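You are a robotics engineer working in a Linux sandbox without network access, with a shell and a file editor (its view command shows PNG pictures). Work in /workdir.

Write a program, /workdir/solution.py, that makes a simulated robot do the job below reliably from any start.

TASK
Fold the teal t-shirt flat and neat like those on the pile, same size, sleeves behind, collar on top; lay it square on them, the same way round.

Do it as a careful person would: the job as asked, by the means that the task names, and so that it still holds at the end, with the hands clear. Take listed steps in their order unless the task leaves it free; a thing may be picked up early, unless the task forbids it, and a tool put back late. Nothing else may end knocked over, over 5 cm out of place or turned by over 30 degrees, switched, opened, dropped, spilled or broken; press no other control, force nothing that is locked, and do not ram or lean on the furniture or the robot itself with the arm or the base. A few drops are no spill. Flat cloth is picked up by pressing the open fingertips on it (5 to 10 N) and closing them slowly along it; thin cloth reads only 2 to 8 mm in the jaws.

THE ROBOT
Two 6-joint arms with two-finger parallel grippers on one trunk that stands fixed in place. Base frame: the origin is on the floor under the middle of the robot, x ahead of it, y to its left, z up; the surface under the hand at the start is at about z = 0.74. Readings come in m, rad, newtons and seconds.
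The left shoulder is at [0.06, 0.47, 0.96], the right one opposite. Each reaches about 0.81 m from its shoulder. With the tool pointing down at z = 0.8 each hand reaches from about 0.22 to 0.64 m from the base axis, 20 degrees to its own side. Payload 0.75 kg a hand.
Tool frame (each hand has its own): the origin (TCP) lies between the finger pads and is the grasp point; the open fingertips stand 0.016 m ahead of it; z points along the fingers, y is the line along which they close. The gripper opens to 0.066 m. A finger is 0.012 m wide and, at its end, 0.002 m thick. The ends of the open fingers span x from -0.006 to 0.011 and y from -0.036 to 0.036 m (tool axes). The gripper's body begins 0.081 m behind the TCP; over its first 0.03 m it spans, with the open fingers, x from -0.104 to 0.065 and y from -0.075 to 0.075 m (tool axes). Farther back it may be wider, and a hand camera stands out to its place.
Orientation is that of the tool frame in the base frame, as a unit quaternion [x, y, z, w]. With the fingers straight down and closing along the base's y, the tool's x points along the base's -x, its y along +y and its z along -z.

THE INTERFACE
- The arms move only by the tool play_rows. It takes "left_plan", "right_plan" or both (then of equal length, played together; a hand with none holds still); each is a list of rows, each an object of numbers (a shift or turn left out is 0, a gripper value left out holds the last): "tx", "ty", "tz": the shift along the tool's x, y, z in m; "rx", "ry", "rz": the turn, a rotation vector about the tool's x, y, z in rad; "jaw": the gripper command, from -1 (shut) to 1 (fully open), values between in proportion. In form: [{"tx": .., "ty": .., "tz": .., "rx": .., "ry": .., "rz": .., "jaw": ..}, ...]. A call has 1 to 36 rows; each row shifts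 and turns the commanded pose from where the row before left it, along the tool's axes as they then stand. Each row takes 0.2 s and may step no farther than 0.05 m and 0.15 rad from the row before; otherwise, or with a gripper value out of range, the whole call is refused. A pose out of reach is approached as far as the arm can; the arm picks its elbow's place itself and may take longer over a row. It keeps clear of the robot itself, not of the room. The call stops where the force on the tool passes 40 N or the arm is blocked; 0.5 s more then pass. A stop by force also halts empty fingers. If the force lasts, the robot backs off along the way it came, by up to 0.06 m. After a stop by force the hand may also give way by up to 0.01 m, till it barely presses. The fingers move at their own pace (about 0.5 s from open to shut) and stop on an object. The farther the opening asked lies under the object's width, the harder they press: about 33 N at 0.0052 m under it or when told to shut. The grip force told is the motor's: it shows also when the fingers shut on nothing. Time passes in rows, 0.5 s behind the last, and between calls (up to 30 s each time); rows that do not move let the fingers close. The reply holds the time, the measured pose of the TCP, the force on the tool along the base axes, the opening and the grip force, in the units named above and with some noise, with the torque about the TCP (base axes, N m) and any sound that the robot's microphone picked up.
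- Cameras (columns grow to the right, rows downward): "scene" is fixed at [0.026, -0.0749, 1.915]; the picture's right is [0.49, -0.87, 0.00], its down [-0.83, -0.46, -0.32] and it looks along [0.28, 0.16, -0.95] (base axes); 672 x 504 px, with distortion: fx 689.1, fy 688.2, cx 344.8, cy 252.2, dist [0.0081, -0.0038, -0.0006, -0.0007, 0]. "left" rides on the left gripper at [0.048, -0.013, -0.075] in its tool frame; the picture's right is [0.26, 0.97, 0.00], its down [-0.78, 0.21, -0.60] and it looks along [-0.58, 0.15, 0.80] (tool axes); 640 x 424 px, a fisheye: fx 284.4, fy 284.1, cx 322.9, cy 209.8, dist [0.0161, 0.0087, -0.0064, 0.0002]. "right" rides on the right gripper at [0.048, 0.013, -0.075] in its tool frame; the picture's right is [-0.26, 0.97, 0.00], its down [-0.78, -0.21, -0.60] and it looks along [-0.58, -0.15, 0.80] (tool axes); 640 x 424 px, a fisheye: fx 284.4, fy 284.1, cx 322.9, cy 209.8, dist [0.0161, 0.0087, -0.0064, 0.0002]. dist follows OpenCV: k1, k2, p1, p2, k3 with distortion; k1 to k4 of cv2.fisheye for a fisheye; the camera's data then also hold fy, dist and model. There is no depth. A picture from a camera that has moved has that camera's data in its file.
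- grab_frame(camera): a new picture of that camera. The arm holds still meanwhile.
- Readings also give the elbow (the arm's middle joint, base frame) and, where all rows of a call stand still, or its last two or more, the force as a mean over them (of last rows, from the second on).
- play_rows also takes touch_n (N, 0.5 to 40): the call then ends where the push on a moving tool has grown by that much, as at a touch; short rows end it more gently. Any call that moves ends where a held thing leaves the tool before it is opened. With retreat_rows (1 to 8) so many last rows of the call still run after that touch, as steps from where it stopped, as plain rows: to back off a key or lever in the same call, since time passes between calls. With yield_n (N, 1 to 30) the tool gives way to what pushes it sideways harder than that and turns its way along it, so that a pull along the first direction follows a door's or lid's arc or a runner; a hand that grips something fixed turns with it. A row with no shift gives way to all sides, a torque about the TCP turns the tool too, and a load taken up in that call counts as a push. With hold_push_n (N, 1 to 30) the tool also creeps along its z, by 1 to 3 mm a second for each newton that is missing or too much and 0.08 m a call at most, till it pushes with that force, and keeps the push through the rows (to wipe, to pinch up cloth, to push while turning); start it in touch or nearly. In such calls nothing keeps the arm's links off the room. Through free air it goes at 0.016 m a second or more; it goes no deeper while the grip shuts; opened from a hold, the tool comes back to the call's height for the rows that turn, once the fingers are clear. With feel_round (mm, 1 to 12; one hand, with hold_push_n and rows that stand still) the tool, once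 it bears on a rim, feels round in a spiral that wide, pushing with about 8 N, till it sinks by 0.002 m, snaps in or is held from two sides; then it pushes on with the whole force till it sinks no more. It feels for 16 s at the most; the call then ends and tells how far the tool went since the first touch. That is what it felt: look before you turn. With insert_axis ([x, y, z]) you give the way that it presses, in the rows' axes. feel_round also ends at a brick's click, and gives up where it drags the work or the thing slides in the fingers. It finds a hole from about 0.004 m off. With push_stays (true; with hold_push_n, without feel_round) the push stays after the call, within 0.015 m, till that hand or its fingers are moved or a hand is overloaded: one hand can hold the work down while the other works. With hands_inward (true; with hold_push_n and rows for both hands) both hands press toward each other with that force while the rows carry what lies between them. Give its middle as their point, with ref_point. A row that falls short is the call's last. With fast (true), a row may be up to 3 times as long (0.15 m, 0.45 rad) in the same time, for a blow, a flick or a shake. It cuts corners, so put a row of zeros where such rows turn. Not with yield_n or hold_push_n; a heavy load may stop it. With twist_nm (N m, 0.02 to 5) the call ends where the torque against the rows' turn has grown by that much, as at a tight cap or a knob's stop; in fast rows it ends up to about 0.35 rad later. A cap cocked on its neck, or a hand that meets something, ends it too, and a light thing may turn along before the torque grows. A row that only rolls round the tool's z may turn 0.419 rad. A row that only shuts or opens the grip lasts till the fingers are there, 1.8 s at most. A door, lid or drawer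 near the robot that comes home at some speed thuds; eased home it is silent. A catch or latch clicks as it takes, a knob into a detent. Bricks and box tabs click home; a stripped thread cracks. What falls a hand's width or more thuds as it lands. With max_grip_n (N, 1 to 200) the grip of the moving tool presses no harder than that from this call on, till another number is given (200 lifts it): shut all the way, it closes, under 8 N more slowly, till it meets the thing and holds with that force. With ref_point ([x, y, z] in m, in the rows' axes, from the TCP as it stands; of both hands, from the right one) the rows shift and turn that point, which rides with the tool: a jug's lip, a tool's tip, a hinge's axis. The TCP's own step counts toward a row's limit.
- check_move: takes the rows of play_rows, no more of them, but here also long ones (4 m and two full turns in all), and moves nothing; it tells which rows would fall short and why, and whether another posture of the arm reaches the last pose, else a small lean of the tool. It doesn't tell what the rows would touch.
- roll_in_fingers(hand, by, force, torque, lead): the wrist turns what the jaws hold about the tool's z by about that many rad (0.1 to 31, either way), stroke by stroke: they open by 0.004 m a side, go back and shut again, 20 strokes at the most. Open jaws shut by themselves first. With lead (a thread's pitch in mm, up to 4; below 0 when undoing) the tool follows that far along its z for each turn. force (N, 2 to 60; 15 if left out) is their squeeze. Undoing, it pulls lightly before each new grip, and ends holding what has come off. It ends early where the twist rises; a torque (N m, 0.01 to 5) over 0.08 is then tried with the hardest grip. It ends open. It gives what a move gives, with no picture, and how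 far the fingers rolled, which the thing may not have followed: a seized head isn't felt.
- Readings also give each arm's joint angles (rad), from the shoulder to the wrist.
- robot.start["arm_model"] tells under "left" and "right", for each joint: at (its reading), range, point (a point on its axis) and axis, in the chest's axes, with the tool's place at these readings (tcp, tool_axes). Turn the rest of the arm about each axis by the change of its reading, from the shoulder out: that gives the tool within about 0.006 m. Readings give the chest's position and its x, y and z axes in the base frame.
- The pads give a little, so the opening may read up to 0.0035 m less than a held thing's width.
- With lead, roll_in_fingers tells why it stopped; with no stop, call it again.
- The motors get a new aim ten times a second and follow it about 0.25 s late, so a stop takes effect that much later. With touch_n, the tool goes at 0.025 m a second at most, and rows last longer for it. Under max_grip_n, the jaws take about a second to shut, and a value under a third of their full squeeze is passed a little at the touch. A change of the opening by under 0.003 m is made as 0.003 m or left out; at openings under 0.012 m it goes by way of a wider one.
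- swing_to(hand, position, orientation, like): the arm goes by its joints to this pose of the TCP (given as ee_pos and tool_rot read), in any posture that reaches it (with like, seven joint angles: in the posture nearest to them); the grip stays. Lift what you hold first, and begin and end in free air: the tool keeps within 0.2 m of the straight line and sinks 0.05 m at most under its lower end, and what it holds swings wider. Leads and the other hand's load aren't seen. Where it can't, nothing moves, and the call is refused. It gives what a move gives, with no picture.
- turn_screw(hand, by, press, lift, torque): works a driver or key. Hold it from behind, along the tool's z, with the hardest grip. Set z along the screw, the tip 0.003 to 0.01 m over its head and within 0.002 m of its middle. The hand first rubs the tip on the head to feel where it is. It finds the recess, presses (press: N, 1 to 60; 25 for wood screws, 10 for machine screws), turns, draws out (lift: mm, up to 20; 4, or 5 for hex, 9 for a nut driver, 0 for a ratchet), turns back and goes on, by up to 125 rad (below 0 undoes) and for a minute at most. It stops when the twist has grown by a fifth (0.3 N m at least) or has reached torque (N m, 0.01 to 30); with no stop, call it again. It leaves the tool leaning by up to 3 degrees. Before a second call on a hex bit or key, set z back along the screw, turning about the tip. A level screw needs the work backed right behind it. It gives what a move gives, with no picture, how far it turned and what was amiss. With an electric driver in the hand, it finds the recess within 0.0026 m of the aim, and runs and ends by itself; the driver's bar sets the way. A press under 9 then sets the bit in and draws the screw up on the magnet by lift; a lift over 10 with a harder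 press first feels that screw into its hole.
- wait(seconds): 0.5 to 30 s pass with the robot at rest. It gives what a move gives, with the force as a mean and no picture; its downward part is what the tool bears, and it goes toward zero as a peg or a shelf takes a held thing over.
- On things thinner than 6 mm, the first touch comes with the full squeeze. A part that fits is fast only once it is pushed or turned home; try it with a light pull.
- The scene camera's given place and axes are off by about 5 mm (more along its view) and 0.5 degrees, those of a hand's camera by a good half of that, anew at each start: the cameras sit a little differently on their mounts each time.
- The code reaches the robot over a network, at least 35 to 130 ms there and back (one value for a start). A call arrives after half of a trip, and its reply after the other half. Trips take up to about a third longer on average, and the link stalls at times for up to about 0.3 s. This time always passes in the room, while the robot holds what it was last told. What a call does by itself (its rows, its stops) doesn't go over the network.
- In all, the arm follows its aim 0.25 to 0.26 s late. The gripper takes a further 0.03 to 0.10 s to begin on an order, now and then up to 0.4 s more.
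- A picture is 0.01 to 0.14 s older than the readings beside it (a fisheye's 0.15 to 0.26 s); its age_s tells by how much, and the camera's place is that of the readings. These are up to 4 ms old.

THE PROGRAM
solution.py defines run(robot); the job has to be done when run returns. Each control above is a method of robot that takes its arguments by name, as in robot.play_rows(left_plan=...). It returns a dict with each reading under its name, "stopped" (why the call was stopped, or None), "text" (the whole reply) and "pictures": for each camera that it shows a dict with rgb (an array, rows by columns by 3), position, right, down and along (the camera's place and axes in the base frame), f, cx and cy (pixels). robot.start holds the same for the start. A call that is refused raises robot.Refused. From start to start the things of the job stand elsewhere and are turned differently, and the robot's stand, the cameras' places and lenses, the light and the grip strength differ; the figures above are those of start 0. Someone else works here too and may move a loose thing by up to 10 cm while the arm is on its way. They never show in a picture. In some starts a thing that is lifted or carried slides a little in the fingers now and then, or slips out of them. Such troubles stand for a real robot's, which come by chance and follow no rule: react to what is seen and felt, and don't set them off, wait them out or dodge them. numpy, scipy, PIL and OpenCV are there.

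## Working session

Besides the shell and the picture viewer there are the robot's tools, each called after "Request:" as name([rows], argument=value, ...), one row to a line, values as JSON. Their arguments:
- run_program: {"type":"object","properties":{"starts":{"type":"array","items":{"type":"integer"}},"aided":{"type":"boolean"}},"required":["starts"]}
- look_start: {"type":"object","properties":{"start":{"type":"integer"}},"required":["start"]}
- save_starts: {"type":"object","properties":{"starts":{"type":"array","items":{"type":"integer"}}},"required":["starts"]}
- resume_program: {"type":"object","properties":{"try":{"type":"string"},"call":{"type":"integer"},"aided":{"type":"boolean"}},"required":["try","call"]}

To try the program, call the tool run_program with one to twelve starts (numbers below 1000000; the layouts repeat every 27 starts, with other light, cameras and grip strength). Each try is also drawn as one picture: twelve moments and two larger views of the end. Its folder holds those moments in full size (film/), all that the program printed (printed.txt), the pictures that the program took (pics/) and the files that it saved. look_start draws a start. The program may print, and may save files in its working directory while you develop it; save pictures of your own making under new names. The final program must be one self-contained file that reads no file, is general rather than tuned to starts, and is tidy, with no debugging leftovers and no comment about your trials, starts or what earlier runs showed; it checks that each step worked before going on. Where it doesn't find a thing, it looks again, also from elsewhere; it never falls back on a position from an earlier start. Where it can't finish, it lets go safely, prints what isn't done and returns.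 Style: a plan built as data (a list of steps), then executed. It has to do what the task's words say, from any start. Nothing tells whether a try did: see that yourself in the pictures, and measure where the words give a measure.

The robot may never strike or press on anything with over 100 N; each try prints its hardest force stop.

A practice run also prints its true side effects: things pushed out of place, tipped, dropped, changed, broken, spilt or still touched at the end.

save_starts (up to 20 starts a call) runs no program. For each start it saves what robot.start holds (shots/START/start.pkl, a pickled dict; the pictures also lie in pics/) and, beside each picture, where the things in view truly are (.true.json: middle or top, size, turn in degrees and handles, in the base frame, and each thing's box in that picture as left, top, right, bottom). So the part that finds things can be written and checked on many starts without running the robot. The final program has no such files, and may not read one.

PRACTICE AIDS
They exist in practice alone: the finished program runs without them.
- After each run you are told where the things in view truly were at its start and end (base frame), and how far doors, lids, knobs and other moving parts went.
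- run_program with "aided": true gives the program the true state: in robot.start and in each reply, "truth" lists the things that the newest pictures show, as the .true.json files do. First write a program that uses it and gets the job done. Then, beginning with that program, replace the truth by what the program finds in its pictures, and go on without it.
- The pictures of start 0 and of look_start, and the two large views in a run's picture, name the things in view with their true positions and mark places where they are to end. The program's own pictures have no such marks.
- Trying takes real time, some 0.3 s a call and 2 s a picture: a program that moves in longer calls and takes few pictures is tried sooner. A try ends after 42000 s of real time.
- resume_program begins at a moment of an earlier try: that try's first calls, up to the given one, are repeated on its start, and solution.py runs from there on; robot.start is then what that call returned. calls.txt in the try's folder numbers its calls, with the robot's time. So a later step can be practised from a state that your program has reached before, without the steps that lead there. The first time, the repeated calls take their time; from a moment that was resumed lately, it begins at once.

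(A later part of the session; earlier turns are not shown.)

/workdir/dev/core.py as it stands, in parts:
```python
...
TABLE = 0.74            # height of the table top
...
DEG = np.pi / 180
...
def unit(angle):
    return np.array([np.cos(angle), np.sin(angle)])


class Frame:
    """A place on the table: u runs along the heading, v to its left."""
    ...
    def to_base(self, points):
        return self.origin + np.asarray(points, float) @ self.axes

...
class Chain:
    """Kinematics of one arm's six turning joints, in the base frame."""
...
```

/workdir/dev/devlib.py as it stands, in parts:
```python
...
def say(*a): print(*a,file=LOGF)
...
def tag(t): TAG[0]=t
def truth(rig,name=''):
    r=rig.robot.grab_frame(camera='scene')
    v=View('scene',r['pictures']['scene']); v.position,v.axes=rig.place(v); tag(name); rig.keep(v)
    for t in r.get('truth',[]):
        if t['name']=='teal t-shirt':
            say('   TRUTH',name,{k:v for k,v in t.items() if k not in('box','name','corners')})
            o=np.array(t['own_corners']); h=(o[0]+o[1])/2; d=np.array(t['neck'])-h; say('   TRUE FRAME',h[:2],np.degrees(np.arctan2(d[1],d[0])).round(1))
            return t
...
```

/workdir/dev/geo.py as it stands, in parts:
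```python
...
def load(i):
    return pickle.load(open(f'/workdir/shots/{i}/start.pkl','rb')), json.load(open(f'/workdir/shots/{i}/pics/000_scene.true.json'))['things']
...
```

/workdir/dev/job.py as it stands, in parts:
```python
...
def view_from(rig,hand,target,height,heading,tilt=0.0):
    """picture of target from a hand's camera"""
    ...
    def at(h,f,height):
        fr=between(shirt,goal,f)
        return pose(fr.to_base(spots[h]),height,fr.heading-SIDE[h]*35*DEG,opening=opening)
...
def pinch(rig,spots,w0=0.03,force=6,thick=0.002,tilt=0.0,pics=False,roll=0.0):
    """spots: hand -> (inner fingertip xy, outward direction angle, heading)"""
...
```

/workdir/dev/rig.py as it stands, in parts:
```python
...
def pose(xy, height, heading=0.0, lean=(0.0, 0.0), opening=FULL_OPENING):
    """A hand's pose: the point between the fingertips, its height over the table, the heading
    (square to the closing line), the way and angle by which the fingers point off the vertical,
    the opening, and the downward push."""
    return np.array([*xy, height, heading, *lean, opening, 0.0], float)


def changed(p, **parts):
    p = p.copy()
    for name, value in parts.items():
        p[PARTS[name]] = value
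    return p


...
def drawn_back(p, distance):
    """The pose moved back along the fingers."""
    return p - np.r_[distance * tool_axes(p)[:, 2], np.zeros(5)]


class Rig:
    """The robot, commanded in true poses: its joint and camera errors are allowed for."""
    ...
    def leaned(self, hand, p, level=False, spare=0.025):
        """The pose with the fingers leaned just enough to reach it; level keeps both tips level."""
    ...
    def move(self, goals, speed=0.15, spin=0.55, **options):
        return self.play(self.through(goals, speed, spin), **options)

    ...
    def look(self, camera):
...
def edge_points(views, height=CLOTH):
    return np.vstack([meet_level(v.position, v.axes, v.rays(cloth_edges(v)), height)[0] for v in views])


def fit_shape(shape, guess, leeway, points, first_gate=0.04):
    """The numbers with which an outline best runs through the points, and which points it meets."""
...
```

Request:
run_program(starts=[21,48,102,156], aided=true)

```text
start 21: the program ran to its end; ended at 218 s after 149 calls; force stops 0; side effects: none; picture: runs/012_start21/film.png
truly, at the start (base frame, m): teal t-shirt middle [0.453, 0.015, 0.742], its own corners (two of the hem, then the upper outer ends) [[0.277, -0.128, 0.742], [0.264, 0.141, 0.745], [0.53, 0.228, 0.743], [0.55, -0.19, 0.743]], the middle of its top edge [0.613, 0.023, 0.742], 100% lying open; folded teal t-shirt middle [0.457, -0.418, 0.77], turned -117.0 degrees; folded teal t-shirt middle [0.45, -0.426, 0.75], turned -119.0 degrees
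truly, at the end (base frame, m): teal t-shirt middle [0.438, 0.004, 0.752], its own corners (two of the hem, then the upper outer ends) [[0.528, -0.015, 0.747], [0.504, 0.054, 0.749], [0.464, -0.032, 0.75], [0.452, 0.044, 0.748]], the middle of its top edge [0.528, 0.011, 0.742], 29% lying open; folded teal t-shirt middle [0.457, -0.418, 0.77], turned -117.0 degrees; folded teal t-shirt middle [0.45, -0.426, 0.75], turned -119.0 degrees

start 48: the program ran to its end; ended at 233 s after 149 calls; force stops 0; side effects: none; picture: runs/012_start48/film.png
truly, at the start (base frame, m): teal t-shirt middle [0.453, 0.015, 0.742], its own corners (two of the hem, then the upper outer ends) [[0.277, -0.128, 0.742], [0.264, 0.141, 0.745], [0.53, 0.228, 0.743], [0.55, -0.19, 0.743]], the middle of its top edge [0.613, 0.023, 0.742], 100% lying open; folded teal t-shirt middle [0.457, -0.418, 0.77], turned -117.0 degrees; folded teal t-shirt middle [0.45, -0.426, 0.75], turned -119.0 degrees
truly, at the end (base frame, m): teal t-shirt middle [0.443, 0.013, 0.752], its own corners (two of the hem, then the upper outer ends) [[0.533, -0.02, 0.747], [0.527, 0.054, 0.746], [0.467, -0.028, 0.749], [0.454, 0.064, 0.75]], the middle of its top edge [0.533, 0.009, 0.742], 28% lying open; folded teal t-shirt middle [0.457, -0.418, 0.77], turned -117.0 degrees; folded teal t-shirt middle [0.45, -0.426, 0.75], turned -119.0 degrees

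start 102: the program ran to its end; ended at 218 s after 149 calls; force stops 0; side effects: none; picture: runs/012_start102/film.png
truly, at the start (base frame, m): teal t-shirt middle [0.453, 0.015, 0.742], its own corners (two of the hem, then the upper outer ends) [[0.277, -0.128, 0.742], [0.264, 0.141, 0.745], [0.53, 0.228, 0.743], [0.55, -0.19, 0.743]], the middle of its top edge [0.613, 0.023, 0.742], 100% lying open; folded teal t-shirt middle [0.457, -0.417, 0.77], turned -117.0 degrees; folded teal t-shirt middle [0.45, -0.426, 0.75], turned -119.0 degrees
truly, at the end (base frame, m): teal t-shirt middle [0.434, 0.008, 0.752], its own corners (two of the hem, then the upper outer ends) [[0.525, -0.021, 0.748], [0.512, 0.062, 0.752], [0.453, -0.023, 0.753], [0.445, 0.043, 0.752]], the middle of its top edge [0.524, 0.014, 0.742], 29% lying open; folded teal t-shirt middle [0.457, -0.417, 0.77], turned -117.0 degrees; folded teal t-shirt middle [0.45, -0.426, 0.75], turned -119.0 degrees

start 156: the program crashed; ended at 113 s after 78 calls; force stops 0; side effects: club tee is still touched; picture: runs/012_start156/film.png
truly, at the start (base frame, m): teal t-shirt middle [0.453, 0.015, 0.742], its own corners (two of the hem, then the upper outer ends) [[0.277, -0.128, 0.742], [0.264, 0.141, 0.745], [0.53, 0.228, 0.743], [0.55, -0.19, 0.743]], the middle of its top edge [0.613, 0.023, 0.742], 100% lying open; folded teal t-shirt middle [0.457, -0.418, 0.77], turned -117.0 degrees; folded teal t-shirt middle [0.45, -0.426, 0.75], turned -119.0 degrees
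truly, at the end (base frame, m): teal t-shirt middle [0.477, -0.045, 0.742], its own corners (two of the hem, then the upper outer ends) [[0.298, -0.155, 0.741], [0.304, 0.099, 0.744], [0.573, 0.159, 0.743], [0.562, -0.242, 0.746]], the middle of its top edge [0.636, -0.054, 0.742], 100% lying open; folded teal t-shirt middle [0.457, -0.418, 0.77], turned -117.0 degrees; folded teal t-shirt middle [0.45, -0.426, 0.75], turned -119.0 degrees
Traceback (most recent call last):
  File "solution.py", line 653, in run
    flap(rig,Frame(*n),'right',goal,pics=True,**kw); truth(rig,'flap1')
    ~~~~^^^^^^^^^^^^^^^^^^^^^^^^^^^^^^^^^^^^^^^^^^^
  File "solution.py", line 584, in flap
    if not pinch(rig,{h:(shirt.to_base(uv[h]),shirt.heading+out[h],shirt.heading+out[h]-g*90*DEG) for h in uv},pics=pics): raise Trouble('missed')
                                                                                                                           ^^^^^^^^^^^^^^^^^^^^^^^
<run_path>.Trouble: missed
```

```bash
cd /workdir/runs; grep -v '^survey\|^look\|TRUTH' 012_start21/log.txt | cut -c1-150 | grep -v '^over\|^up'; echo; grep -v '^survey\|^look\|TRUTH' 012_start156/log.txt | cut -c1-150| grep -v '^over\|^up'; python3 ../dev/vm.py 4 crop=0.27,0.69,-0.2,0.22 012_start21/*{flap1,flap2,half}_scene.pkl 012_start156/*look_scene.pkl 012_start48/*{flap1,flap2,half}_scene.pkl 012_start156/*close_left.pkl 012_start102/*{flap1,flap2,half}_scene.pkl 012_start156/*close_right.pkl
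```

```text
found (0.273,0.002,3.0) [] 248 304
calibrated (0.276,0.011,3.4) 0.0005285117907629171
left [ 0.4  0.3 -0.3 -3.2 -0.1 -2.1  0.4 -0.2  0. ] [-2.8  4.1  0.9]
right [-0.4 -0.  -0.4  3.2 -2.5 -4.9  0.3 -0.   0. ] [-1.5  2.1  1.2]
scene [-0.3  0.2 -0.4] [-0.3  2.6  1.9]
   TRUE FRAME [0.271 0.006] 2.8
down     t=82/82 l xy=[0.469 0.116] h=0.7 a=[-31.   7.  -5.] d=[-1.1 -0.9 -1.3] F=[1.1, -1.7, 12.0] w=66.0 g=0
down     t=82/82 r xy=[ 0.482 -0.072] h=2.0 a=[38.  3.  2.] d=[ 0.6  0.1 -0. ] F=[-0.8, -0.2, 15.6] w=66.0 g=0
down     t=82/93 l xy=[0.469 0.116] h=0.7 a=[-31.   7.  -5.] d=[-1.1 -0.9  0. ] F=[-0.6, 0.0, 13.3] w=66.0 g=0
down     t=82/93 r xy=[ 0.482 -0.072] h=2.0 a=[38.  3.  2.] d=[0.6 0.1 0. ] F=[-2.3, -1.6, 13.1] w=66.0 g=0
slide    t=84/132 l xy=[0.506 0.064] h=0.3 a=[-35.   7.  -5.] d=[ 1.5  3.5 -0.4] F=[-6.6, 6.5, 11.1] w=66.0 g=0
slide    t=84/132 r xy=[ 0.5   -0.123] h=2.3 a=[36.  2.  2.] d=[-5.3  6.7  0.3] F=[5.8, 6.8, 5.4] w=66.0 g=0
found (0.301,-0.028,-1.4) [] 560 696
SNAP slid 98.1
down     t=105/160 r xy=[ 0.557 -0.244] h=2.6 a=[ 0. -0.  0.] d=[0.5 0.8 0.6] F=[-2.1, -2.0, 12.5] w=29.8 g=0
down     t=105/160 l xy=[ 0.304 -0.156] h=-1.2 a=[-47.  21. -21.] d=[ 1.3  1.3 -3.2] F=[-3.4, 3.5, 7.2] w=30.0 g=0
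down     t=106/168 r xy=[ 0.557 -0.244] h=2.6 a=[ 0. -0.  0.] d=[0.5 0.8 0.6] F=[-3.7, -2.6, 10.8] w=30.0 g=0
down     t=106/168 l xy=[ 0.305 -0.158] h=-0.8 a=[-47.  21. -21.] d=[ 2.  -0.4  0.4] F=[-1.3, 4.3, 8.6] w=30.0 g=1
close    t=110/211 r xy=[ 0.558 -0.237] h=2.4 a=[ 0. -0.  0.] d=[ 1.3 -4.4  0.4] F=[-8.5, -5.4, 9.6] w=3.2 g=4
close    t=110/211 l xy=[ 0.31 -0.15] h=-0.1 a=[-47.  21. -22.] d=[-2.7 -1.7  1. ] F=[2.5, -9.0, 2.1] w=1.8 g=12
drag     t=114/258 r xy=[ 0.565 -0.23 ] h=15.4 a=[ 2. -0.  0.] d=[-0.4  1.3  0.4] F=[-9.6, -4.5, 1.5] w=2.8 g=4
drag     t=114/258 l xy=[ 0.322 -0.154] h=12.8 a=[-45.  21. -21.] d=[ 1.3 -0.1  0.8] F=[-3.6, 10.1, 1.3] w=1.8 g=11
arc      t=118/291 r xy=[ 0.566 -0.006] h=12.6 a=[ 2. 22. 20.] d=[ 0.5 -0.4  0.6] F=[2.0, 1.4, 2.3] w=2.8 g=3
arc      t=118/291 l xy=[ 0.322 -0.083] h=11.7 a=[ 25.  12. -33.] d=[ 1.5 -0.3 -0.3] F=[0.8, -0.5, 2.0] w=1.6 g=11
open     t=122/318 r xy=[0.564 0.032] h=10.5 a=[ 2. 27. 25.] d=[-1.9 -1.6 -5.5] F=[-6.7, -6.5, 2.3] w=21.8 g=0
open     t=122/318 l xy=[ 0.32  -0.061] h=13.9 a=[ 25.  12. -33.] d=[-0.1 -0.  -2.1] F=[2.7, -6.0, -3.6] w=21.6 g=0
   TRUE FRAME [0.307 0.009] -10.8
found (0.299,-0.035,-2.0) [78. 73.] 484 612
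SNAP flap1 139.8
down     t=146/342 l xy=[0.569 0.165] h=0.3 a=[-4.  3. -1.] d=[ 1.3 -1.8 -1.7] F=[1.2, -1.3, 8.2] w=30.0 g=0
down     t=146/342 r xy=[0.312 0.094] h=0.2 a=[43.  8.  7.] d=[ 3.4 -1.2 -1.8] F=[-4.9, -9.0, 10.4] w=31.8 g=1
down     t=148/348 l xy=[0.569 0.165] h=0.3 a=[-4.  3. -1.] d=[ 1.3 -1.8 -0. ] F=[1.0, -1.0, 9.0] w=30.0 g=0
down     t=148/348 r xy=[0.314 0.094] h=0.6 a=[43.  9.  7.] d=[ 5.1 -1.2  0.4] F=[-5.0, -8.6, 12.6] w=29.0 g=1
close    t=150/362 l xy=[0.568 0.157] h=0.6 a=[-4.  3. -0.] d=[1.8 3.1 0.3] F=[-7.8, 6.0, 9.6] w=2.8 g=5
close    t=150/362 r xy=[0.318 0.087] h=0.6 a=[43.  9.  7.] d=[0.7 1.8 0.4] F=[2.0, 5.4, 2.9] w=2.2 g=32
drag     t=152/375 l xy=[0.564 0.23 ] h=13.0 a=[-2.  3. -1.] d=[-1.6 -1.5 -2. ] F=[6.5, -2.6, -3.4] w=2.8 g=5
drag     t=152/375 r xy=[0.325 0.152] h=8.5 a=[45. 15. 21.] d=[ 4.4 -2.5 -3.5] F=[-3.8, -10.4, 2.8] w=2.2 g=32
arc      t=156/402 l xy=[0.565 0.005] h=13.4 a=[ -2.  22. -20.] d=[-0.8 -0.9  1.4] F=[0.4, -1.2, 2.4] w=2.6 g=5
arc      t=156/402 r xy=[0.322 0.082] h=10.8 a=[-24.  12.  32.] d=[ 1.8 -0.6 -1.2] F=[0.6, 1.2, 2.3] w=2.0 g=32
open     t=158/413 l xy=[ 0.563 -0.034] h=13.6 a=[ -2.  28. -26.] d=[-2.6  0.1 -2.4] F=[-3.9, 3.6, 2.3] w=22.4 g=0
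open     t=158/413 r xy=[0.322 0.06 ] h=10.6 a=[-24.  12.  32.] d=[ 1.1 -1.4 -5.4] F=[3.1, 6.9, -3.3] w=22.4 g=0
   TRUE FRAME [0.312 0.021] 0.3
found (0.299,0.028,1.0) [82. 79. 75. 89.] 305 447
SNAP flap2 175.3
down     t=182/442 l xy=[0.302 0.076] h=1.5 a=[-89.   1. -33.] d=[ 1.3 -1.4 -1.5] F=[-2.0, 1.7, 5.0] w=33.6 g=0
down     t=182/442 r xy=[ 0.306 -0.028] h=1.9 a=[92. -0. 33.] d=[ 3.7  0.3 -1.1] F=[-0.9, -1.7, 8.6] w=33.0 g=0
down     t=182/448 l xy=[0.302 0.075] h=1.6 a=[-89.   1. -33.] d=[ 1.4 -1.6  0.1] F=[-0.5, 1.5, 6.7] w=33.6 g=1
down     t=182/448 r xy=[ 0.306 -0.028] h=1.9 a=[91. -0. 33.] d=[3.7 0.4 0.1] F=[-1.4, -3.7, 9.7] w=32.8 g=0
close    t=186/483 l xy=[0.311 0.073] h=1.2 a=[-90.  -0. -33.] d=[-4.6 -4.6 -0.3] F=[-4.6, 3.1, 8.8] w=4.8 g=6
close    t=186/483 r xy=[ 0.315 -0.024] h=2.1 a=[92. -1. 33.] d=[-2.9  3.5  0.3] F=[-5.5, -4.9, 13.4] w=4.0 g=8
lift     t=191/522 l xy=[0.29  0.049] h=160.3 a=[-90.   1. -33.] d=[-0.1 -0.   0.3] F=[0.1, -1.7, -4.0] w=2.0 g=32
lift     t=191/522 r xy=[ 0.289 -0.056] h=158.4 a=[90. -0. 33.] d=[-0.7  0.3 -1.6] F=[0.1, 0.7, -2.7] w=3.6 g=7
lifted (0.190,-0.011,4.9) 120 140
lay      t=197/558 l xy=[0.502 0.071] h=28.6 a=[-86.   1. -33.] d=[-0.2 -3.5  3.6] F=[-2.5, 0.9, 2.2] w=2.0 g=33
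lay      t=197/558 r xy=[ 0.512 -0.03 ] h=25.6 a=[95. -1. 33.] d=[0.3 0.8 0.6] F=[-7.7, -4.6, 1.3] w=3.6 g=7
open     t=202/582 l xy=[0.536 0.075] h=30.3 a=[-85.   0. -33.] d=[-1.4 -1.9  1.3] F=[-6.8, 3.1, 1.1] w=25.6 g=0
open     t=202/582 r xy=[ 0.547 -0.027] h=29.6 a=[95. -0. 33.] d=[1.  0.9 0.6] F=[-9.8, -7.1, 1.3] w=25.6 g=0
   TRUE FRAME [0.516 0.019] -35.3
SNAP half 217.6

found (0.276,0.008,2.6) [] 230 298
calibrated (0.276,0.012,3.5) 0.0005530825891625876
left [ 0.2  0.2 -0.2 -3.2 -0.1 -2.  -0.1 -0.  -0. ] [-1.8  0.4  1.2]
right [-0.3 -0.4  0.   3.1 -2.7 -4.9  0.   0.1  0. ] [1.4 0.4 0.6]
scene [-0.1 -0.1 -0.7] [-0.4  1.1  1.3]
   TRUE FRAME [0.271 0.006] 2.8
down     t=81/82 l xy=[0.468 0.117] h=0.5 a=[-31.   7.  -5.] d=[-1.8 -1.1 -1.5] F=[-2.0, 1.7, 13.1] w=65.9 g=0
down     t=81/82 r xy=[ 0.483 -0.07 ] h=3.7 a=[38.  2.  2.] d=[1.8 0.7 1.7] F=[-1.4, -1.5, 13.2] w=65.9 g=0
down     t=82/97 l xy=[0.468 0.117] h=1.2 a=[-31.   7.  -5.] d=[-1.3 -1.5  0.7] F=[-5.0, 3.1, 15.8] w=65.9 g=0
down     t=82/97 r xy=[ 0.483 -0.07 ] h=4.3 a=[38.  2.  2.] d=[2.2 1.1 2.3] F=[-1.8, -2.4, 14.6] w=65.9 g=0
slide    t=84/132 l xy=[0.51  0.062] h=0.7 a=[-35.   7.  -5.] d=[4.6 1.5 0.2] F=[-4.9, 6.9, 13.8] w=65.6 g=0
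slide    t=84/132 r xy=[ 0.498 -0.12 ] h=3.7 a=[36.  2.  2.] d=[-6.7  9.7  1.7] F=[6.2, 6.7, 6.6] w=65.6 g=0
found (0.301,-0.025,-1.9) [] 521 693
SNAP slid 97.8
down     t=106/164 r xy=[ 0.554 -0.242] h=4.4 a=[-0. -0.  1.] d=[-0.8  2.9  2.4] F=[-6.7, -3.3, 16.0] w=28.5 g=0
down     t=106/164 l xy=[ 0.304 -0.155] h=-0.8 a=[-47.  20. -20.] d=[ 2.3 -0.2 -2.8] F=[-2.2, 3.7, 8.5] w=28.8 g=0
down     t=106/173 r xy=[ 0.554 -0.242] h=4.4 a=[-0. -0.  1.] d=[-0.8  2.9  2.4] F=[-7.0, -2.9, 16.2] w=28.5 g=0
down     t=106/173 l xy=[ 0.305 -0.157] h=-1.1 a=[-47.  20. -20.] d=[ 2.7 -1.8 -0.2] F=[-3.0, 7.3, 11.1] w=29.1 g=0
close    t=111/214 r xy=[ 0.556 -0.233] h=4.5 a=[-0. -1.  0.] d=[ 1.2 -1.2  2.5] F=[-8.8, -4.9, 13.0] w=2.9 g=6
close    t=111/214 l xy=[ 0.31 -0.15] h=0.2 a=[-47.  20. -21.] d=[-1.1 -3.6  1.1] F=[2.9, -8.1, 2.8] w=0.0 g=17
```

View /workdir/pics/m.png

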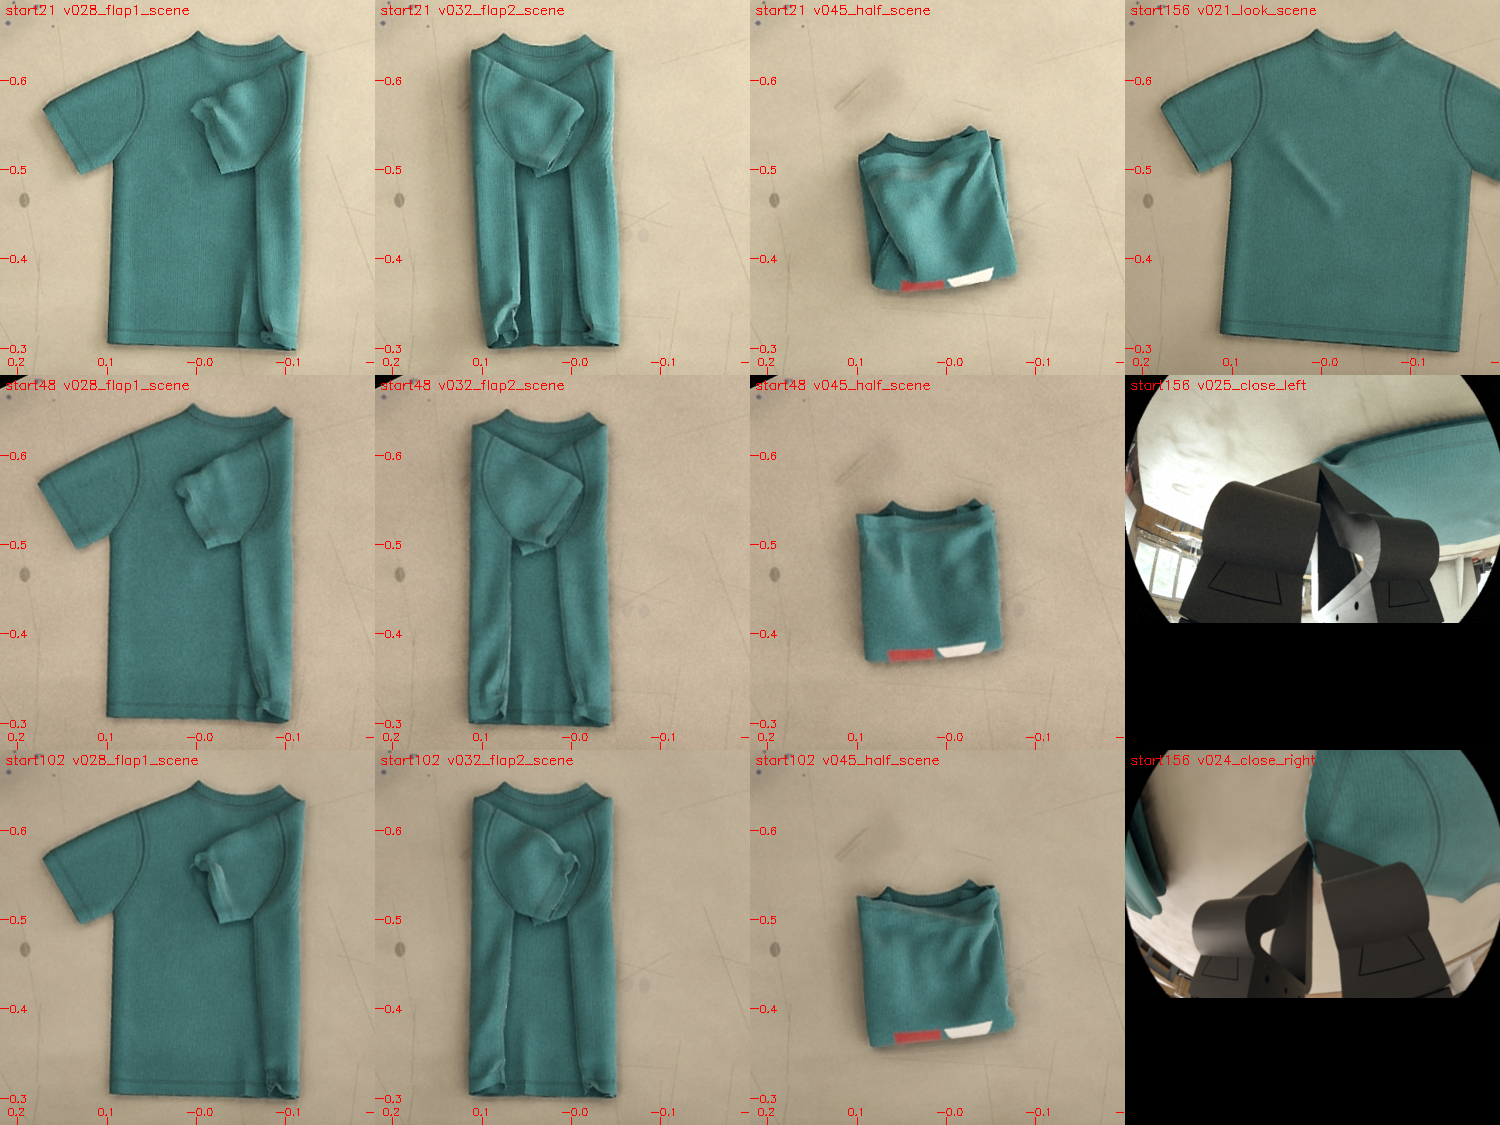

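```bash
cd /workdir/dev; tail -3 ../runs/012_start48/calls.txt; cat >> devlib.py <<'EOF'
def restore(robot):
    import base64
    S=pickle.loads(base64.b64decode(SNAP)); rig=Rig.__new__(Rig); rig.robot=robot
    rig.errors,rig.mount,rig.command,rig.at=S['errors'],S['mount'],S['command'],S['at']; rig.chain={}
    for h,d in S['chain'].items(): rig.chain[h]=Chain.__new__(Chain); rig.chain[h].__dict__=d
    rig.reading=robot.wait(seconds=0.5)
    return rig,S
EOF
cat > build.py <<'EOF'
import sys,glob,pickle,os,base64
st={}
for d in glob.glob('/workdir/shots/*'):
    st[int(os.path.basename(d))]=[round(float(x),4) for x in pickle.load(open(d+'/start.pkl','rb'))['pictures']['scene']['position']]
fs=[f for f in sys.argv[1:] if f.endswith('.py')]; sn=[f for f in sys.argv[1:] if f.endswith('.pkl')]
open('/workdir/solution.py','w').write(''.join(open('/workdir/dev/'+f).read() for f in fs)+f'\nSTARTS={st}\n'+(f'SNAP={base64.b64encode(open(sn[0],"rb").read())}\n' if sn else ''))
EOF
cat > e9.py <<'EOF'

def box_shape(n):
    a,b=n[3]/2,n[4]/2
    return Frame(*n[:3]).to_base([(-a,b),(a,b),(a,-b),(-a,-b)])
def run(robot):
    rig,S=restore(robot); now=Frame(*S['n'])
    pts=edge_points([rig.look('scene')],TABLE+0.008)
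    n,met=fit_shape(box_shape,np.r_[now.to_base((0.265,0)),now.heading,0.17,0.16],[0.05,0.05,0.2,0.02,0.02],pts); say('packet',n,met.sum())
    P=Frame(*n[:3]); h='right'; inset=0.025; w0=0.042
    pile=Frame(0.459,-0.415,-27*DEG)
    rig.move({'left':pose((0.42,0.25),0.10,-90*DEG,unit(-90*DEG)*45*DEG)})
    ok=pinch(rig,{h:(P.to_base((-n[3]/2+inset,0)),P.heading+np.pi,P.heading+90*DEG)},w0,8,0.004,0.0,True,roll=6*DEG)
    rig.look('left')
    tag('lift'); a=changed(rig.at[h],push=0)
    b=rig.leaned(h,changed(a,xy=P.to_base((0.0,-0.02)),height=0.12,lean=(0,0))); c=rig.leaned(h,changed(b,xy=P.to_base((0.0,-0.06)),height=0.23,lean=(0,0)))
    rig.move({h:[changed(a,height=0.02),b]},0.1); rig.look('left')
    rig.move({h:c},0.1); rig.look('left'); rig.look('right')
    tag('turn'); d=rig.leaned(h,changed(c,xy=(0.44,-0.15),heading=pile.heading-90*DEG,lean=(0,0)))
    rig.move({h:d},0.1); rig.look('left'); rig.look('right'); rig.look('scene')
    L=n[3]-inset; far=0.085; top=0.04
    e=rig.leaned(h,changed(d,xy=pile.to_base((far,0)),lean=(0,0)))
    tag('over'); rig.move({h:e},0.1)
    path=[]
    for f in np.linspace(0,1,9):
        ph=f*np.pi/2
        path.append(rig.leaned(h,changed(e,xy=pile.to_base((far-(2*far-inset+0.004)*np.sin(ph),0)),height=top+0.012+(L-0.005)*np.cos(ph)**1.2 if f<1 else top+0.012,lean=pile.axes[0]*45*DEG*f)))
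    tag('lay'); rig.move({h:path[:4]},0.08); rig.look('scene'); rig.look('right')
    rig.move({h:path[4:]},0.08); rig.look('scene'); rig.look('right')
    tag('open'); a=rig.at[h]; b=changed(a,opening=0.024)
    rig.move({h:[b,b,changed(drawn_back(b,0.04),height=b[Z]+0.02),drawn_back(b,0.1)]},0.05)
    rig.move({h:changed(rig.at[h],height=0.2,lean=(0,0))})
    tag('end'); view_from(rig,h,pile.origin,0.2,pile.heading); view_from(rig,h,pile.origin,0.1,pile.heading-90*DEG,20*DEG)
    rig.move({h:pose((0.3,-0.1),0.2,0)}); truth(rig,'end')
EOF
python3 build.py core.py rig.py devlib.py job.py e9.py ../runs/012_start48/snap_half.pkl
```

```text
147 229.6 s grab_frame
148 232.7 s play_rows
149 232.8 s grab_frame
```

Request:
resume_program(try="012_start48", call=149, aided=true)

```text
start 48: the program ran to its end; ended at 300 s after 46 calls; force stops 0; side effects: none; picture: runs/013_start48/film.png
truly, at the start (base frame, m): teal t-shirt middle [0.453, 0.015, 0.742], its own corners (two of the hem, then the upper outer ends) [[0.277, -0.128, 0.742], [0.264, 0.141, 0.745], [0.53, 0.228, 0.743], [0.55, -0.19, 0.743]], the middle of its top edge [0.613, 0.023, 0.742], 100% lying open; folded teal t-shirt middle [0.457, -0.418, 0.77], turned -117.0 degrees; folded teal t-shirt middle [0.45, -0.426, 0.75], turned -119.0 degrees
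truly, at the end (base frame, m): teal t-shirt middle [0.446, -0.414, 0.798], its own corners (two of the hem, then the upper outer ends) [[0.54, -0.387, 0.792], [0.498, -0.454, 0.785], [0.481, -0.4, 0.809], [0.452, -0.459, 0.803]], the middle of its top edge [0.517, -0.447, 0.792], 25% lying open; folded teal t-shirt middle [0.457, -0.418, 0.77], turned -117.0 degrees; folded teal t-shirt middle [0.45, -0.426, 0.75], turned -119.0 degrees
```

```bash
cd /workdir/runs; cut -c1-150 013_start48/log.txt | grep -v '^over\|^end'; ls 013_start48/v*| xargs -n1 basename | tr '\n' ' '; python3 ../dev/vm.py 4 crop=0.25,0.65,-0.62,-0.1 $(ls 013_start48/v*.pkl | tail -n +2)
```

```text
packet [0.461 0.019 0.055 0.153 0.153] 88
         t=237/583 l xy=[0.422 0.245] h=101.5 a=[-90.   0. -45.] d=[ 2.  -4.7  1.5] F=[-4.0, 0.9, 1.7] w=63.7 g=0
down     t=244/606 r xy=[0.389 0.017] h=3.6 a=[93.  6.  0.] d=[ 0.4  2.2 -0.4] F=[-2.3, -2.6, 9.0] w=41.9 g=0
down     t=245/615 r xy=[0.389 0.017] h=3.6 a=[93.  6.  0.] d=[0.4 2.2 0. ] F=[-2.2, -2.4, 10.2] w=41.9 g=0
close    t=248/655 r xy=[0.405 0.021] h=4.9 a=[94.  6.  0.] d=[-3.1  5.5  3.5] F=[-7.0, -8.9, 14.5] w=5.1 g=23
lift     t=253/712 r xy=[ 0.463 -0.005] h=120.3 a=[93.  9. 10.] d=[ 1.  -3.5  0.3] F=[4.0, 3.4, -3.0] w=4.8 g=22
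lift     t=256/738 r xy=[ 0.466 -0.039] h=230.9 a=[93.  9. 10.] d=[1.3 2.  0.9] F=[0.7, -0.5, -2.4] w=4.8 g=23
turn     t=266/842 r xy=[ 0.439 -0.148] h=231.0 a=[-117.   -0.    0.] d=[-1.1  2.5  1. ] F=[8.6, 6.3, 0.4] w=4.5 g=21
lay      t=276/928 r xy=[ 0.459 -0.414] h=149.7 a=[-117.   15.   -7.] d=[-2.1  2.1 -1.2] F=[5.6, 1.3, -1.2] w=4.5 g=21
lay      t=279/966 r xy=[ 0.426 -0.396] h=114.4 a=[-117.   24.  -12.] d=[ 24.2 -10.   62.4] F=[2.8, 0.5, 0.5] w=4.2 g=21
     | right hand out of reach, approached as far as the arm can: row 4 (row 4: joint 6 at its end (1 is at the shoulder); short by 0.004 m and 0.017 
open     t=284/1011 r xy=[ 0.385 -0.377] h=203.2 a=[-117.   24.  -12.] d=[-0.7 -0.8 -0.4] F=[0.0, -0.7, -3.8] w=24.3 g=0
open     t=286/1011 r xy=[ 0.385 -0.377] h=200.4 a=[-117.   -0.   -0.] d=[-0.8 -0.8  0.4] F=[-4.7, -0.9, -2.1] w=24.3 g=0
   TRUTH end {'centre': [0.446, -0.414, 0.798], 'top_z': 0.83, 'own_corners': [[0.54, -0.387, 0.792], [0.498, -0.454, 0.785], [0.481, -0.4, 0.809], [0
   TRUE FRAME [ 0.519 -0.42 ] -94.3
v001__scene.pkl v002_down_right.pkl v003_close_right.pkl v004_close_left.pkl v005_lift_left.pkl v006_lift_left.pkl v007_lift_right.pkl v008_turn_left.pkl v009_turn_right.pkl v010_turn_scene.pkl v011_lay_scene.pkl v012_lay_right.pkl v013_lay_scene.pkl v014_lay_right.pkl v015_end_right.pkl v016_end_right.pkl v017_end_scene.pkl 
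```

View /workdir/pics/m.png

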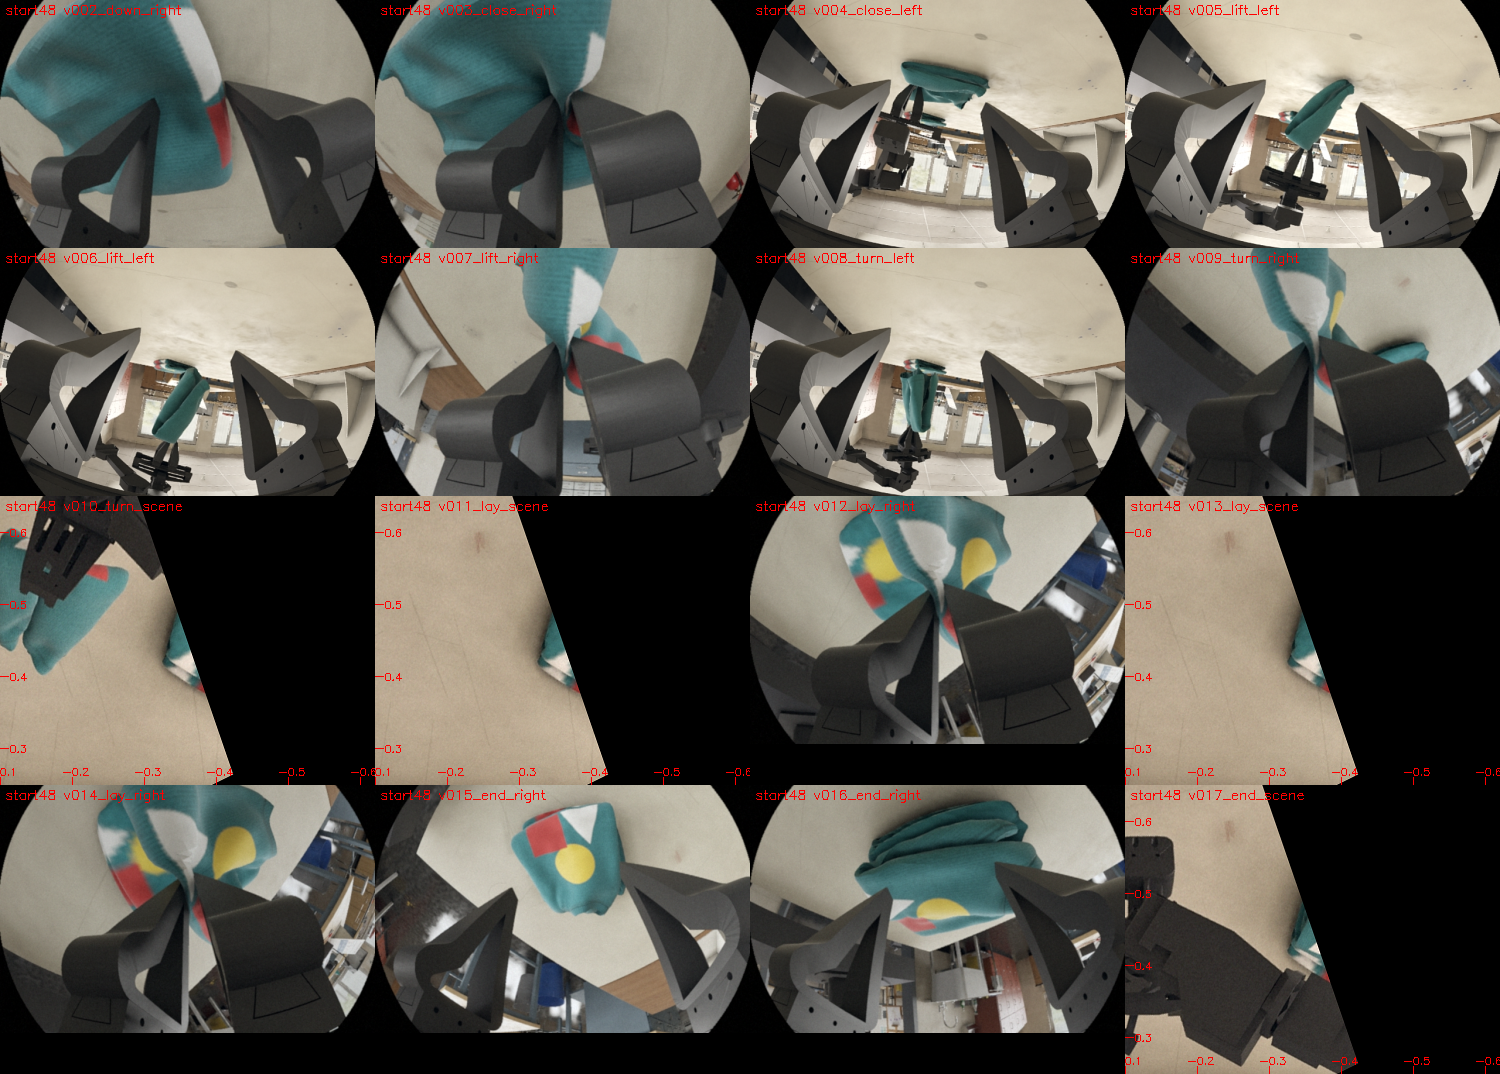

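```bash
cd /workdir/dev; grep TRUTH ../runs/012_start48/log.txt | cut -c1-110; python3 - <<'EOF'
s=open('e9.py').read()
s=s.replace("P.heading+np.pi,P.heading+90*DEG)","P.heading+np.pi,P.heading-90*DEG)").replace("heading=pile.heading-90*DEG,lean","heading=pile.heading+90*DEG,lean")
s=s.replace("[0.05,0.05,0.2,0.02,0.02],pts)","[0.05,0.05,0.2,0.01,0.01],pts)")
s=s.replace("rig.look('scene'); rig.look('right')","rig.look('right'); rig.look('left')").replace("; rig.look('scene')\n    L=","\n    L=")
s=s.replace("L=n[3]-inset","L=0.17-inset").replace("tag('over'); rig.move({h:e},0.1)","tag('over'); rig.move({h:e,'left':pose((0.36,-0.1),0.12,-80*DEG,unit(-70*DEG)*50*DEG)},0.1)")
s=s.replace("    tag('end'); view_from","    tag('end'); rig.look('left'); view_from")
s=s.replace("w0,8,0.004,0.0,True","w0,8,0.004,0.0,False")
open('e9.py','w').write(s)
EOF
python3 build.py core.py rig.py devlib.py job.py e9.py ../runs/012_start48/snap_half.pkl
```

```text
   TRUTH start {'centre': [0.453, 0.015, 0.742], 'top_z': 0.749, 'own_corners': [[0.277, -0.128, 0.742], [0.26
   TRUTH flap1 {'centre': [0.479, -0.015, 0.744], 'top_z': 0.765, 'own_corners': [[0.309, -0.073, 0.76], [0.30
   TRUTH flap2 {'centre': [0.474, 0.03, 0.747], 'top_z': 0.763, 'own_corners': [[0.302, -0.009, 0.759], [0.309
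   TRUTH half {'centre': [0.443, 0.013, 0.752], 'top_z': 0.777, 'own_corners': [[0.533, -0.02, 0.747], [0.527,
```

Request:
resume_program(try="012_start48", call=149, aided=true)

```text
start 48: the program ran to its end; ended at 303 s after 45 calls; force stops 0; side effects: none; picture: runs/014_start48/film.png
truly, at the start (base frame, m): teal t-shirt middle [0.453, 0.015, 0.742], its own corners (two of the hem, then the upper outer ends) [[0.277, -0.128, 0.742], [0.264, 0.141, 0.745], [0.53, 0.228, 0.743], [0.55, -0.19, 0.743]], the middle of its top edge [0.613, 0.023, 0.742], 100% lying open; folded teal t-shirt middle [0.457, -0.418, 0.77], turned -117.0 degrees; folded teal t-shirt middle [0.45, -0.426, 0.75], turned -119.0 degrees
truly, at the end (base frame, m): teal t-shirt middle [0.429, -0.409, 0.799], its own corners (two of the hem, then the upper outer ends) [[0.517, -0.376, 0.782], [0.463, -0.456, 0.785], [0.458, -0.372, 0.799], [0.424, -0.462, 0.804]], the middle of its top edge [0.509, -0.467, 0.797], 25% lying open; folded teal t-shirt middle [0.457, -0.418, 0.77], turned -117.0 degrees; folded teal t-shirt middle [0.45, -0.426, 0.75], turned -119.0 degrees
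```

```bash
cd /workdir/runs; cut -c1-200 014_start48/log.txt | grep -v '^over\|^end'; python3 ../dev/vm.py 3 $(ls 014_start48/v*.pkl | tail -n 9 | head -8) $(ls 014_start48/v*.pkl | tail -n 3 | head -1):o crop=0.3,0.6,-0.57,-0.27 2>/dev/null || python3 ../dev/vm.py 3 crop=0.32,0.6,-0.6,-0.24 z=0.8 $(ls 014_start48/v*.pkl | tail -n 9 | head -8) $(ls 014_start48/v*.pkl | tail -n 3 | head -1):o
```

```text
packet [0.461 0.019 0.056 0.154 0.153] 88
         t=237/4 l xy=[0.422 0.245] h=101.6 a=[-90.   0. -45.] d=[ 2.1 -4.7  1.6] F=[-4.0, 0.8, 1.7] w=63.7 g=0
down     t=245/73 r xy=[0.391 0.018] h=3.9 a=[-87.   6.   0.] d=[ 2.5  3.7 -0.1] F=[-3.7, -5.3, 8.7] w=43.2 g=0
down     t=246/93 r xy=[0.391 0.018] h=3.9 a=[-87.   6.   0.] d=[2.5 3.7 0. ] F=[-3.6, -5.3, 9.4] w=43.2 g=0
close    t=248/163 r xy=[0.404 0.021] h=5.4 a=[-86.   6.   0.] d=[-3.1  5.3  3.7] F=[-5.2, -3.6, 14.4] w=5.4 g=33
lift     t=251/278 r xy=[ 0.464 -0.001] h=117.5 a=[-87.   9.  10.] d=[ 1.   0.3 -2.5] F=[0.0, 0.1, -3.4] w=5.1 g=33
lift     t=255/363 r xy=[ 0.461 -0.036] h=229.1 a=[-87.   9.  10.] d=[-3.7  5.2 -0.9] F=[0.3, -0.9, -4.1] w=5.1 g=33
turn     t=263/626 r xy=[ 0.441 -0.149] h=231.0 a=[63. -0. -0.] d=[0.9 1.  1. ] F=[7.9, 5.8, 0.7] w=4.8 g=33
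lay      t=272/1055 r xy=[ 0.461 -0.415] h=162.9 a=[63. 15. -7.] d=[ 0.2  0.8 -1.3] F=[5.3, 0.5, -0.7] w=4.8 g=32
lay      t=278/1143 r xy=[ 0.405 -0.383] h=54.4 a=[ 62.  40. -20.] d=[3.1 3.  2.4] F=[0.1, 0.7, 2.9] w=4.8 g=33
open     t=284/1250 r xy=[ 0.341 -0.353] h=122.9 a=[ 63.  40. -20.] d=[2.1 0.6 0.2] F=[1.4, 0.5, -3.7] w=23.7 g=0
open     t=286/1252 r xy=[ 0.339 -0.353] h=199.8 a=[63.  0.  0.] d=[ 0.4  1.3 -0.2] F=[-4.2, -1.5, -1.0] w=23.7 g=0
   TRUTH end {'centre': [0.429, -0.409, 0.799], 'top_z': 0.842, 'own_corners': [[0.517, -0.376, 0.782], [0.463, -0.456, 0.785], [0.458, -0.372, 0.799], [0.424, -0.462, 0.804]], 'lies_open': 0.25, 'nec
   TRUE FRAME [ 0.49  -0.416] -69.6
```

View /workdir/pics/m.png

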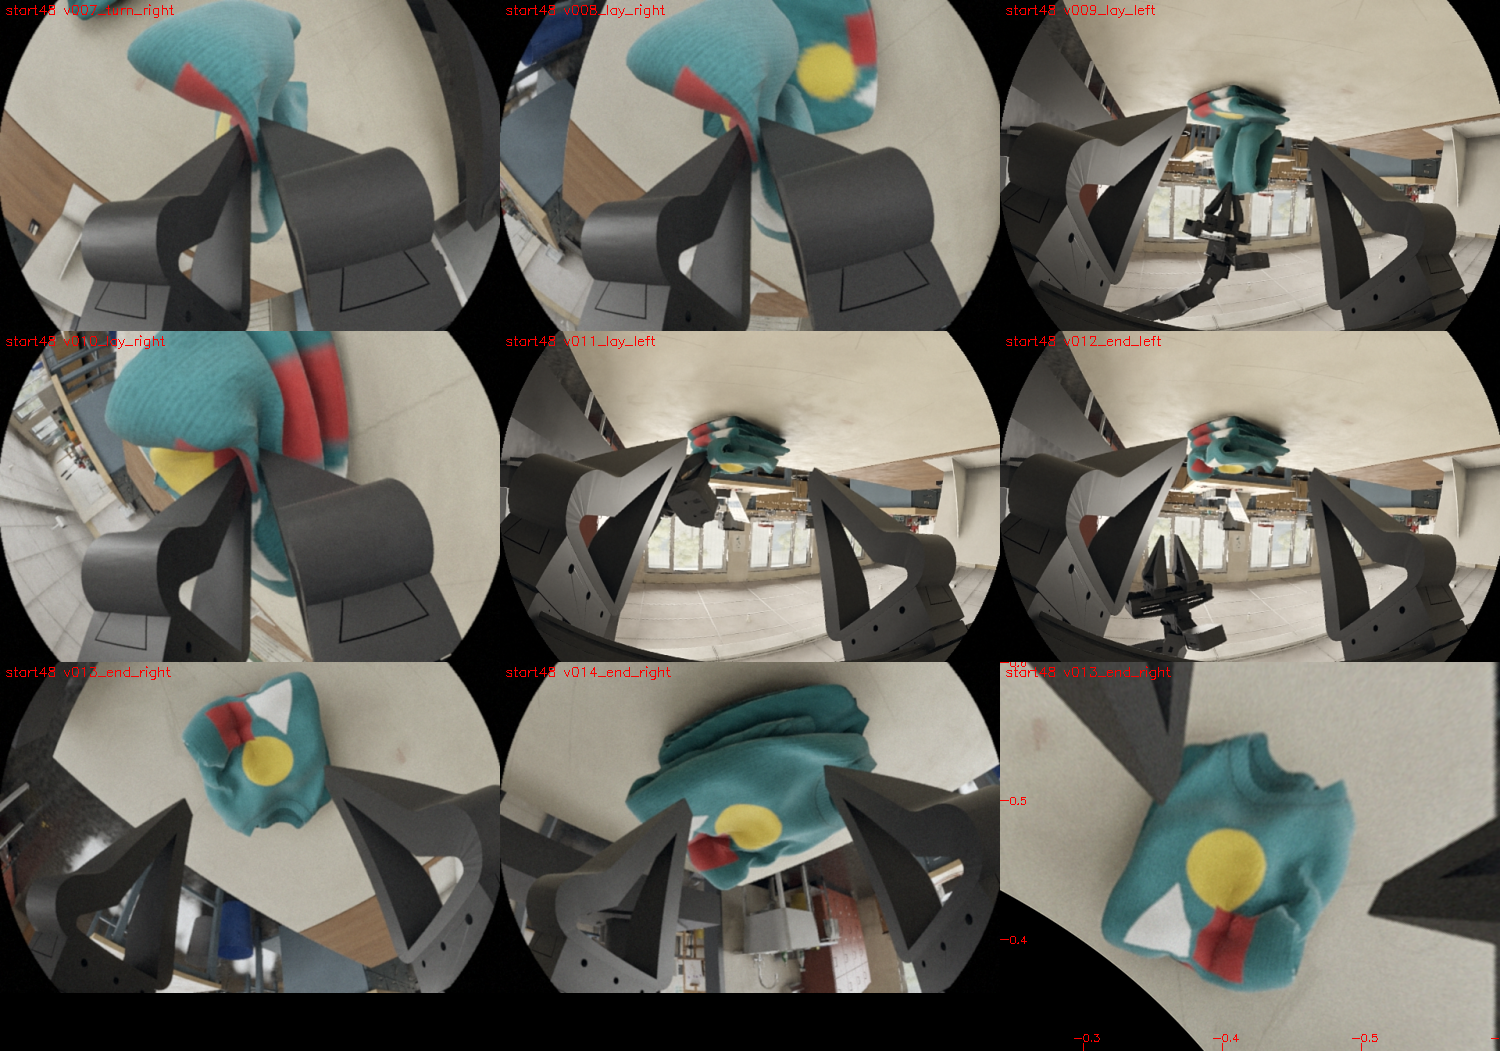

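```bash
cd /workdir/runs; python3 ../dev/vm.py 3 $(ls 014_start48/v*.pkl | head -7 | tail -n 6 ) 013_start48/v00{3,7,9}*.pkl
```

```text
(no output)
```

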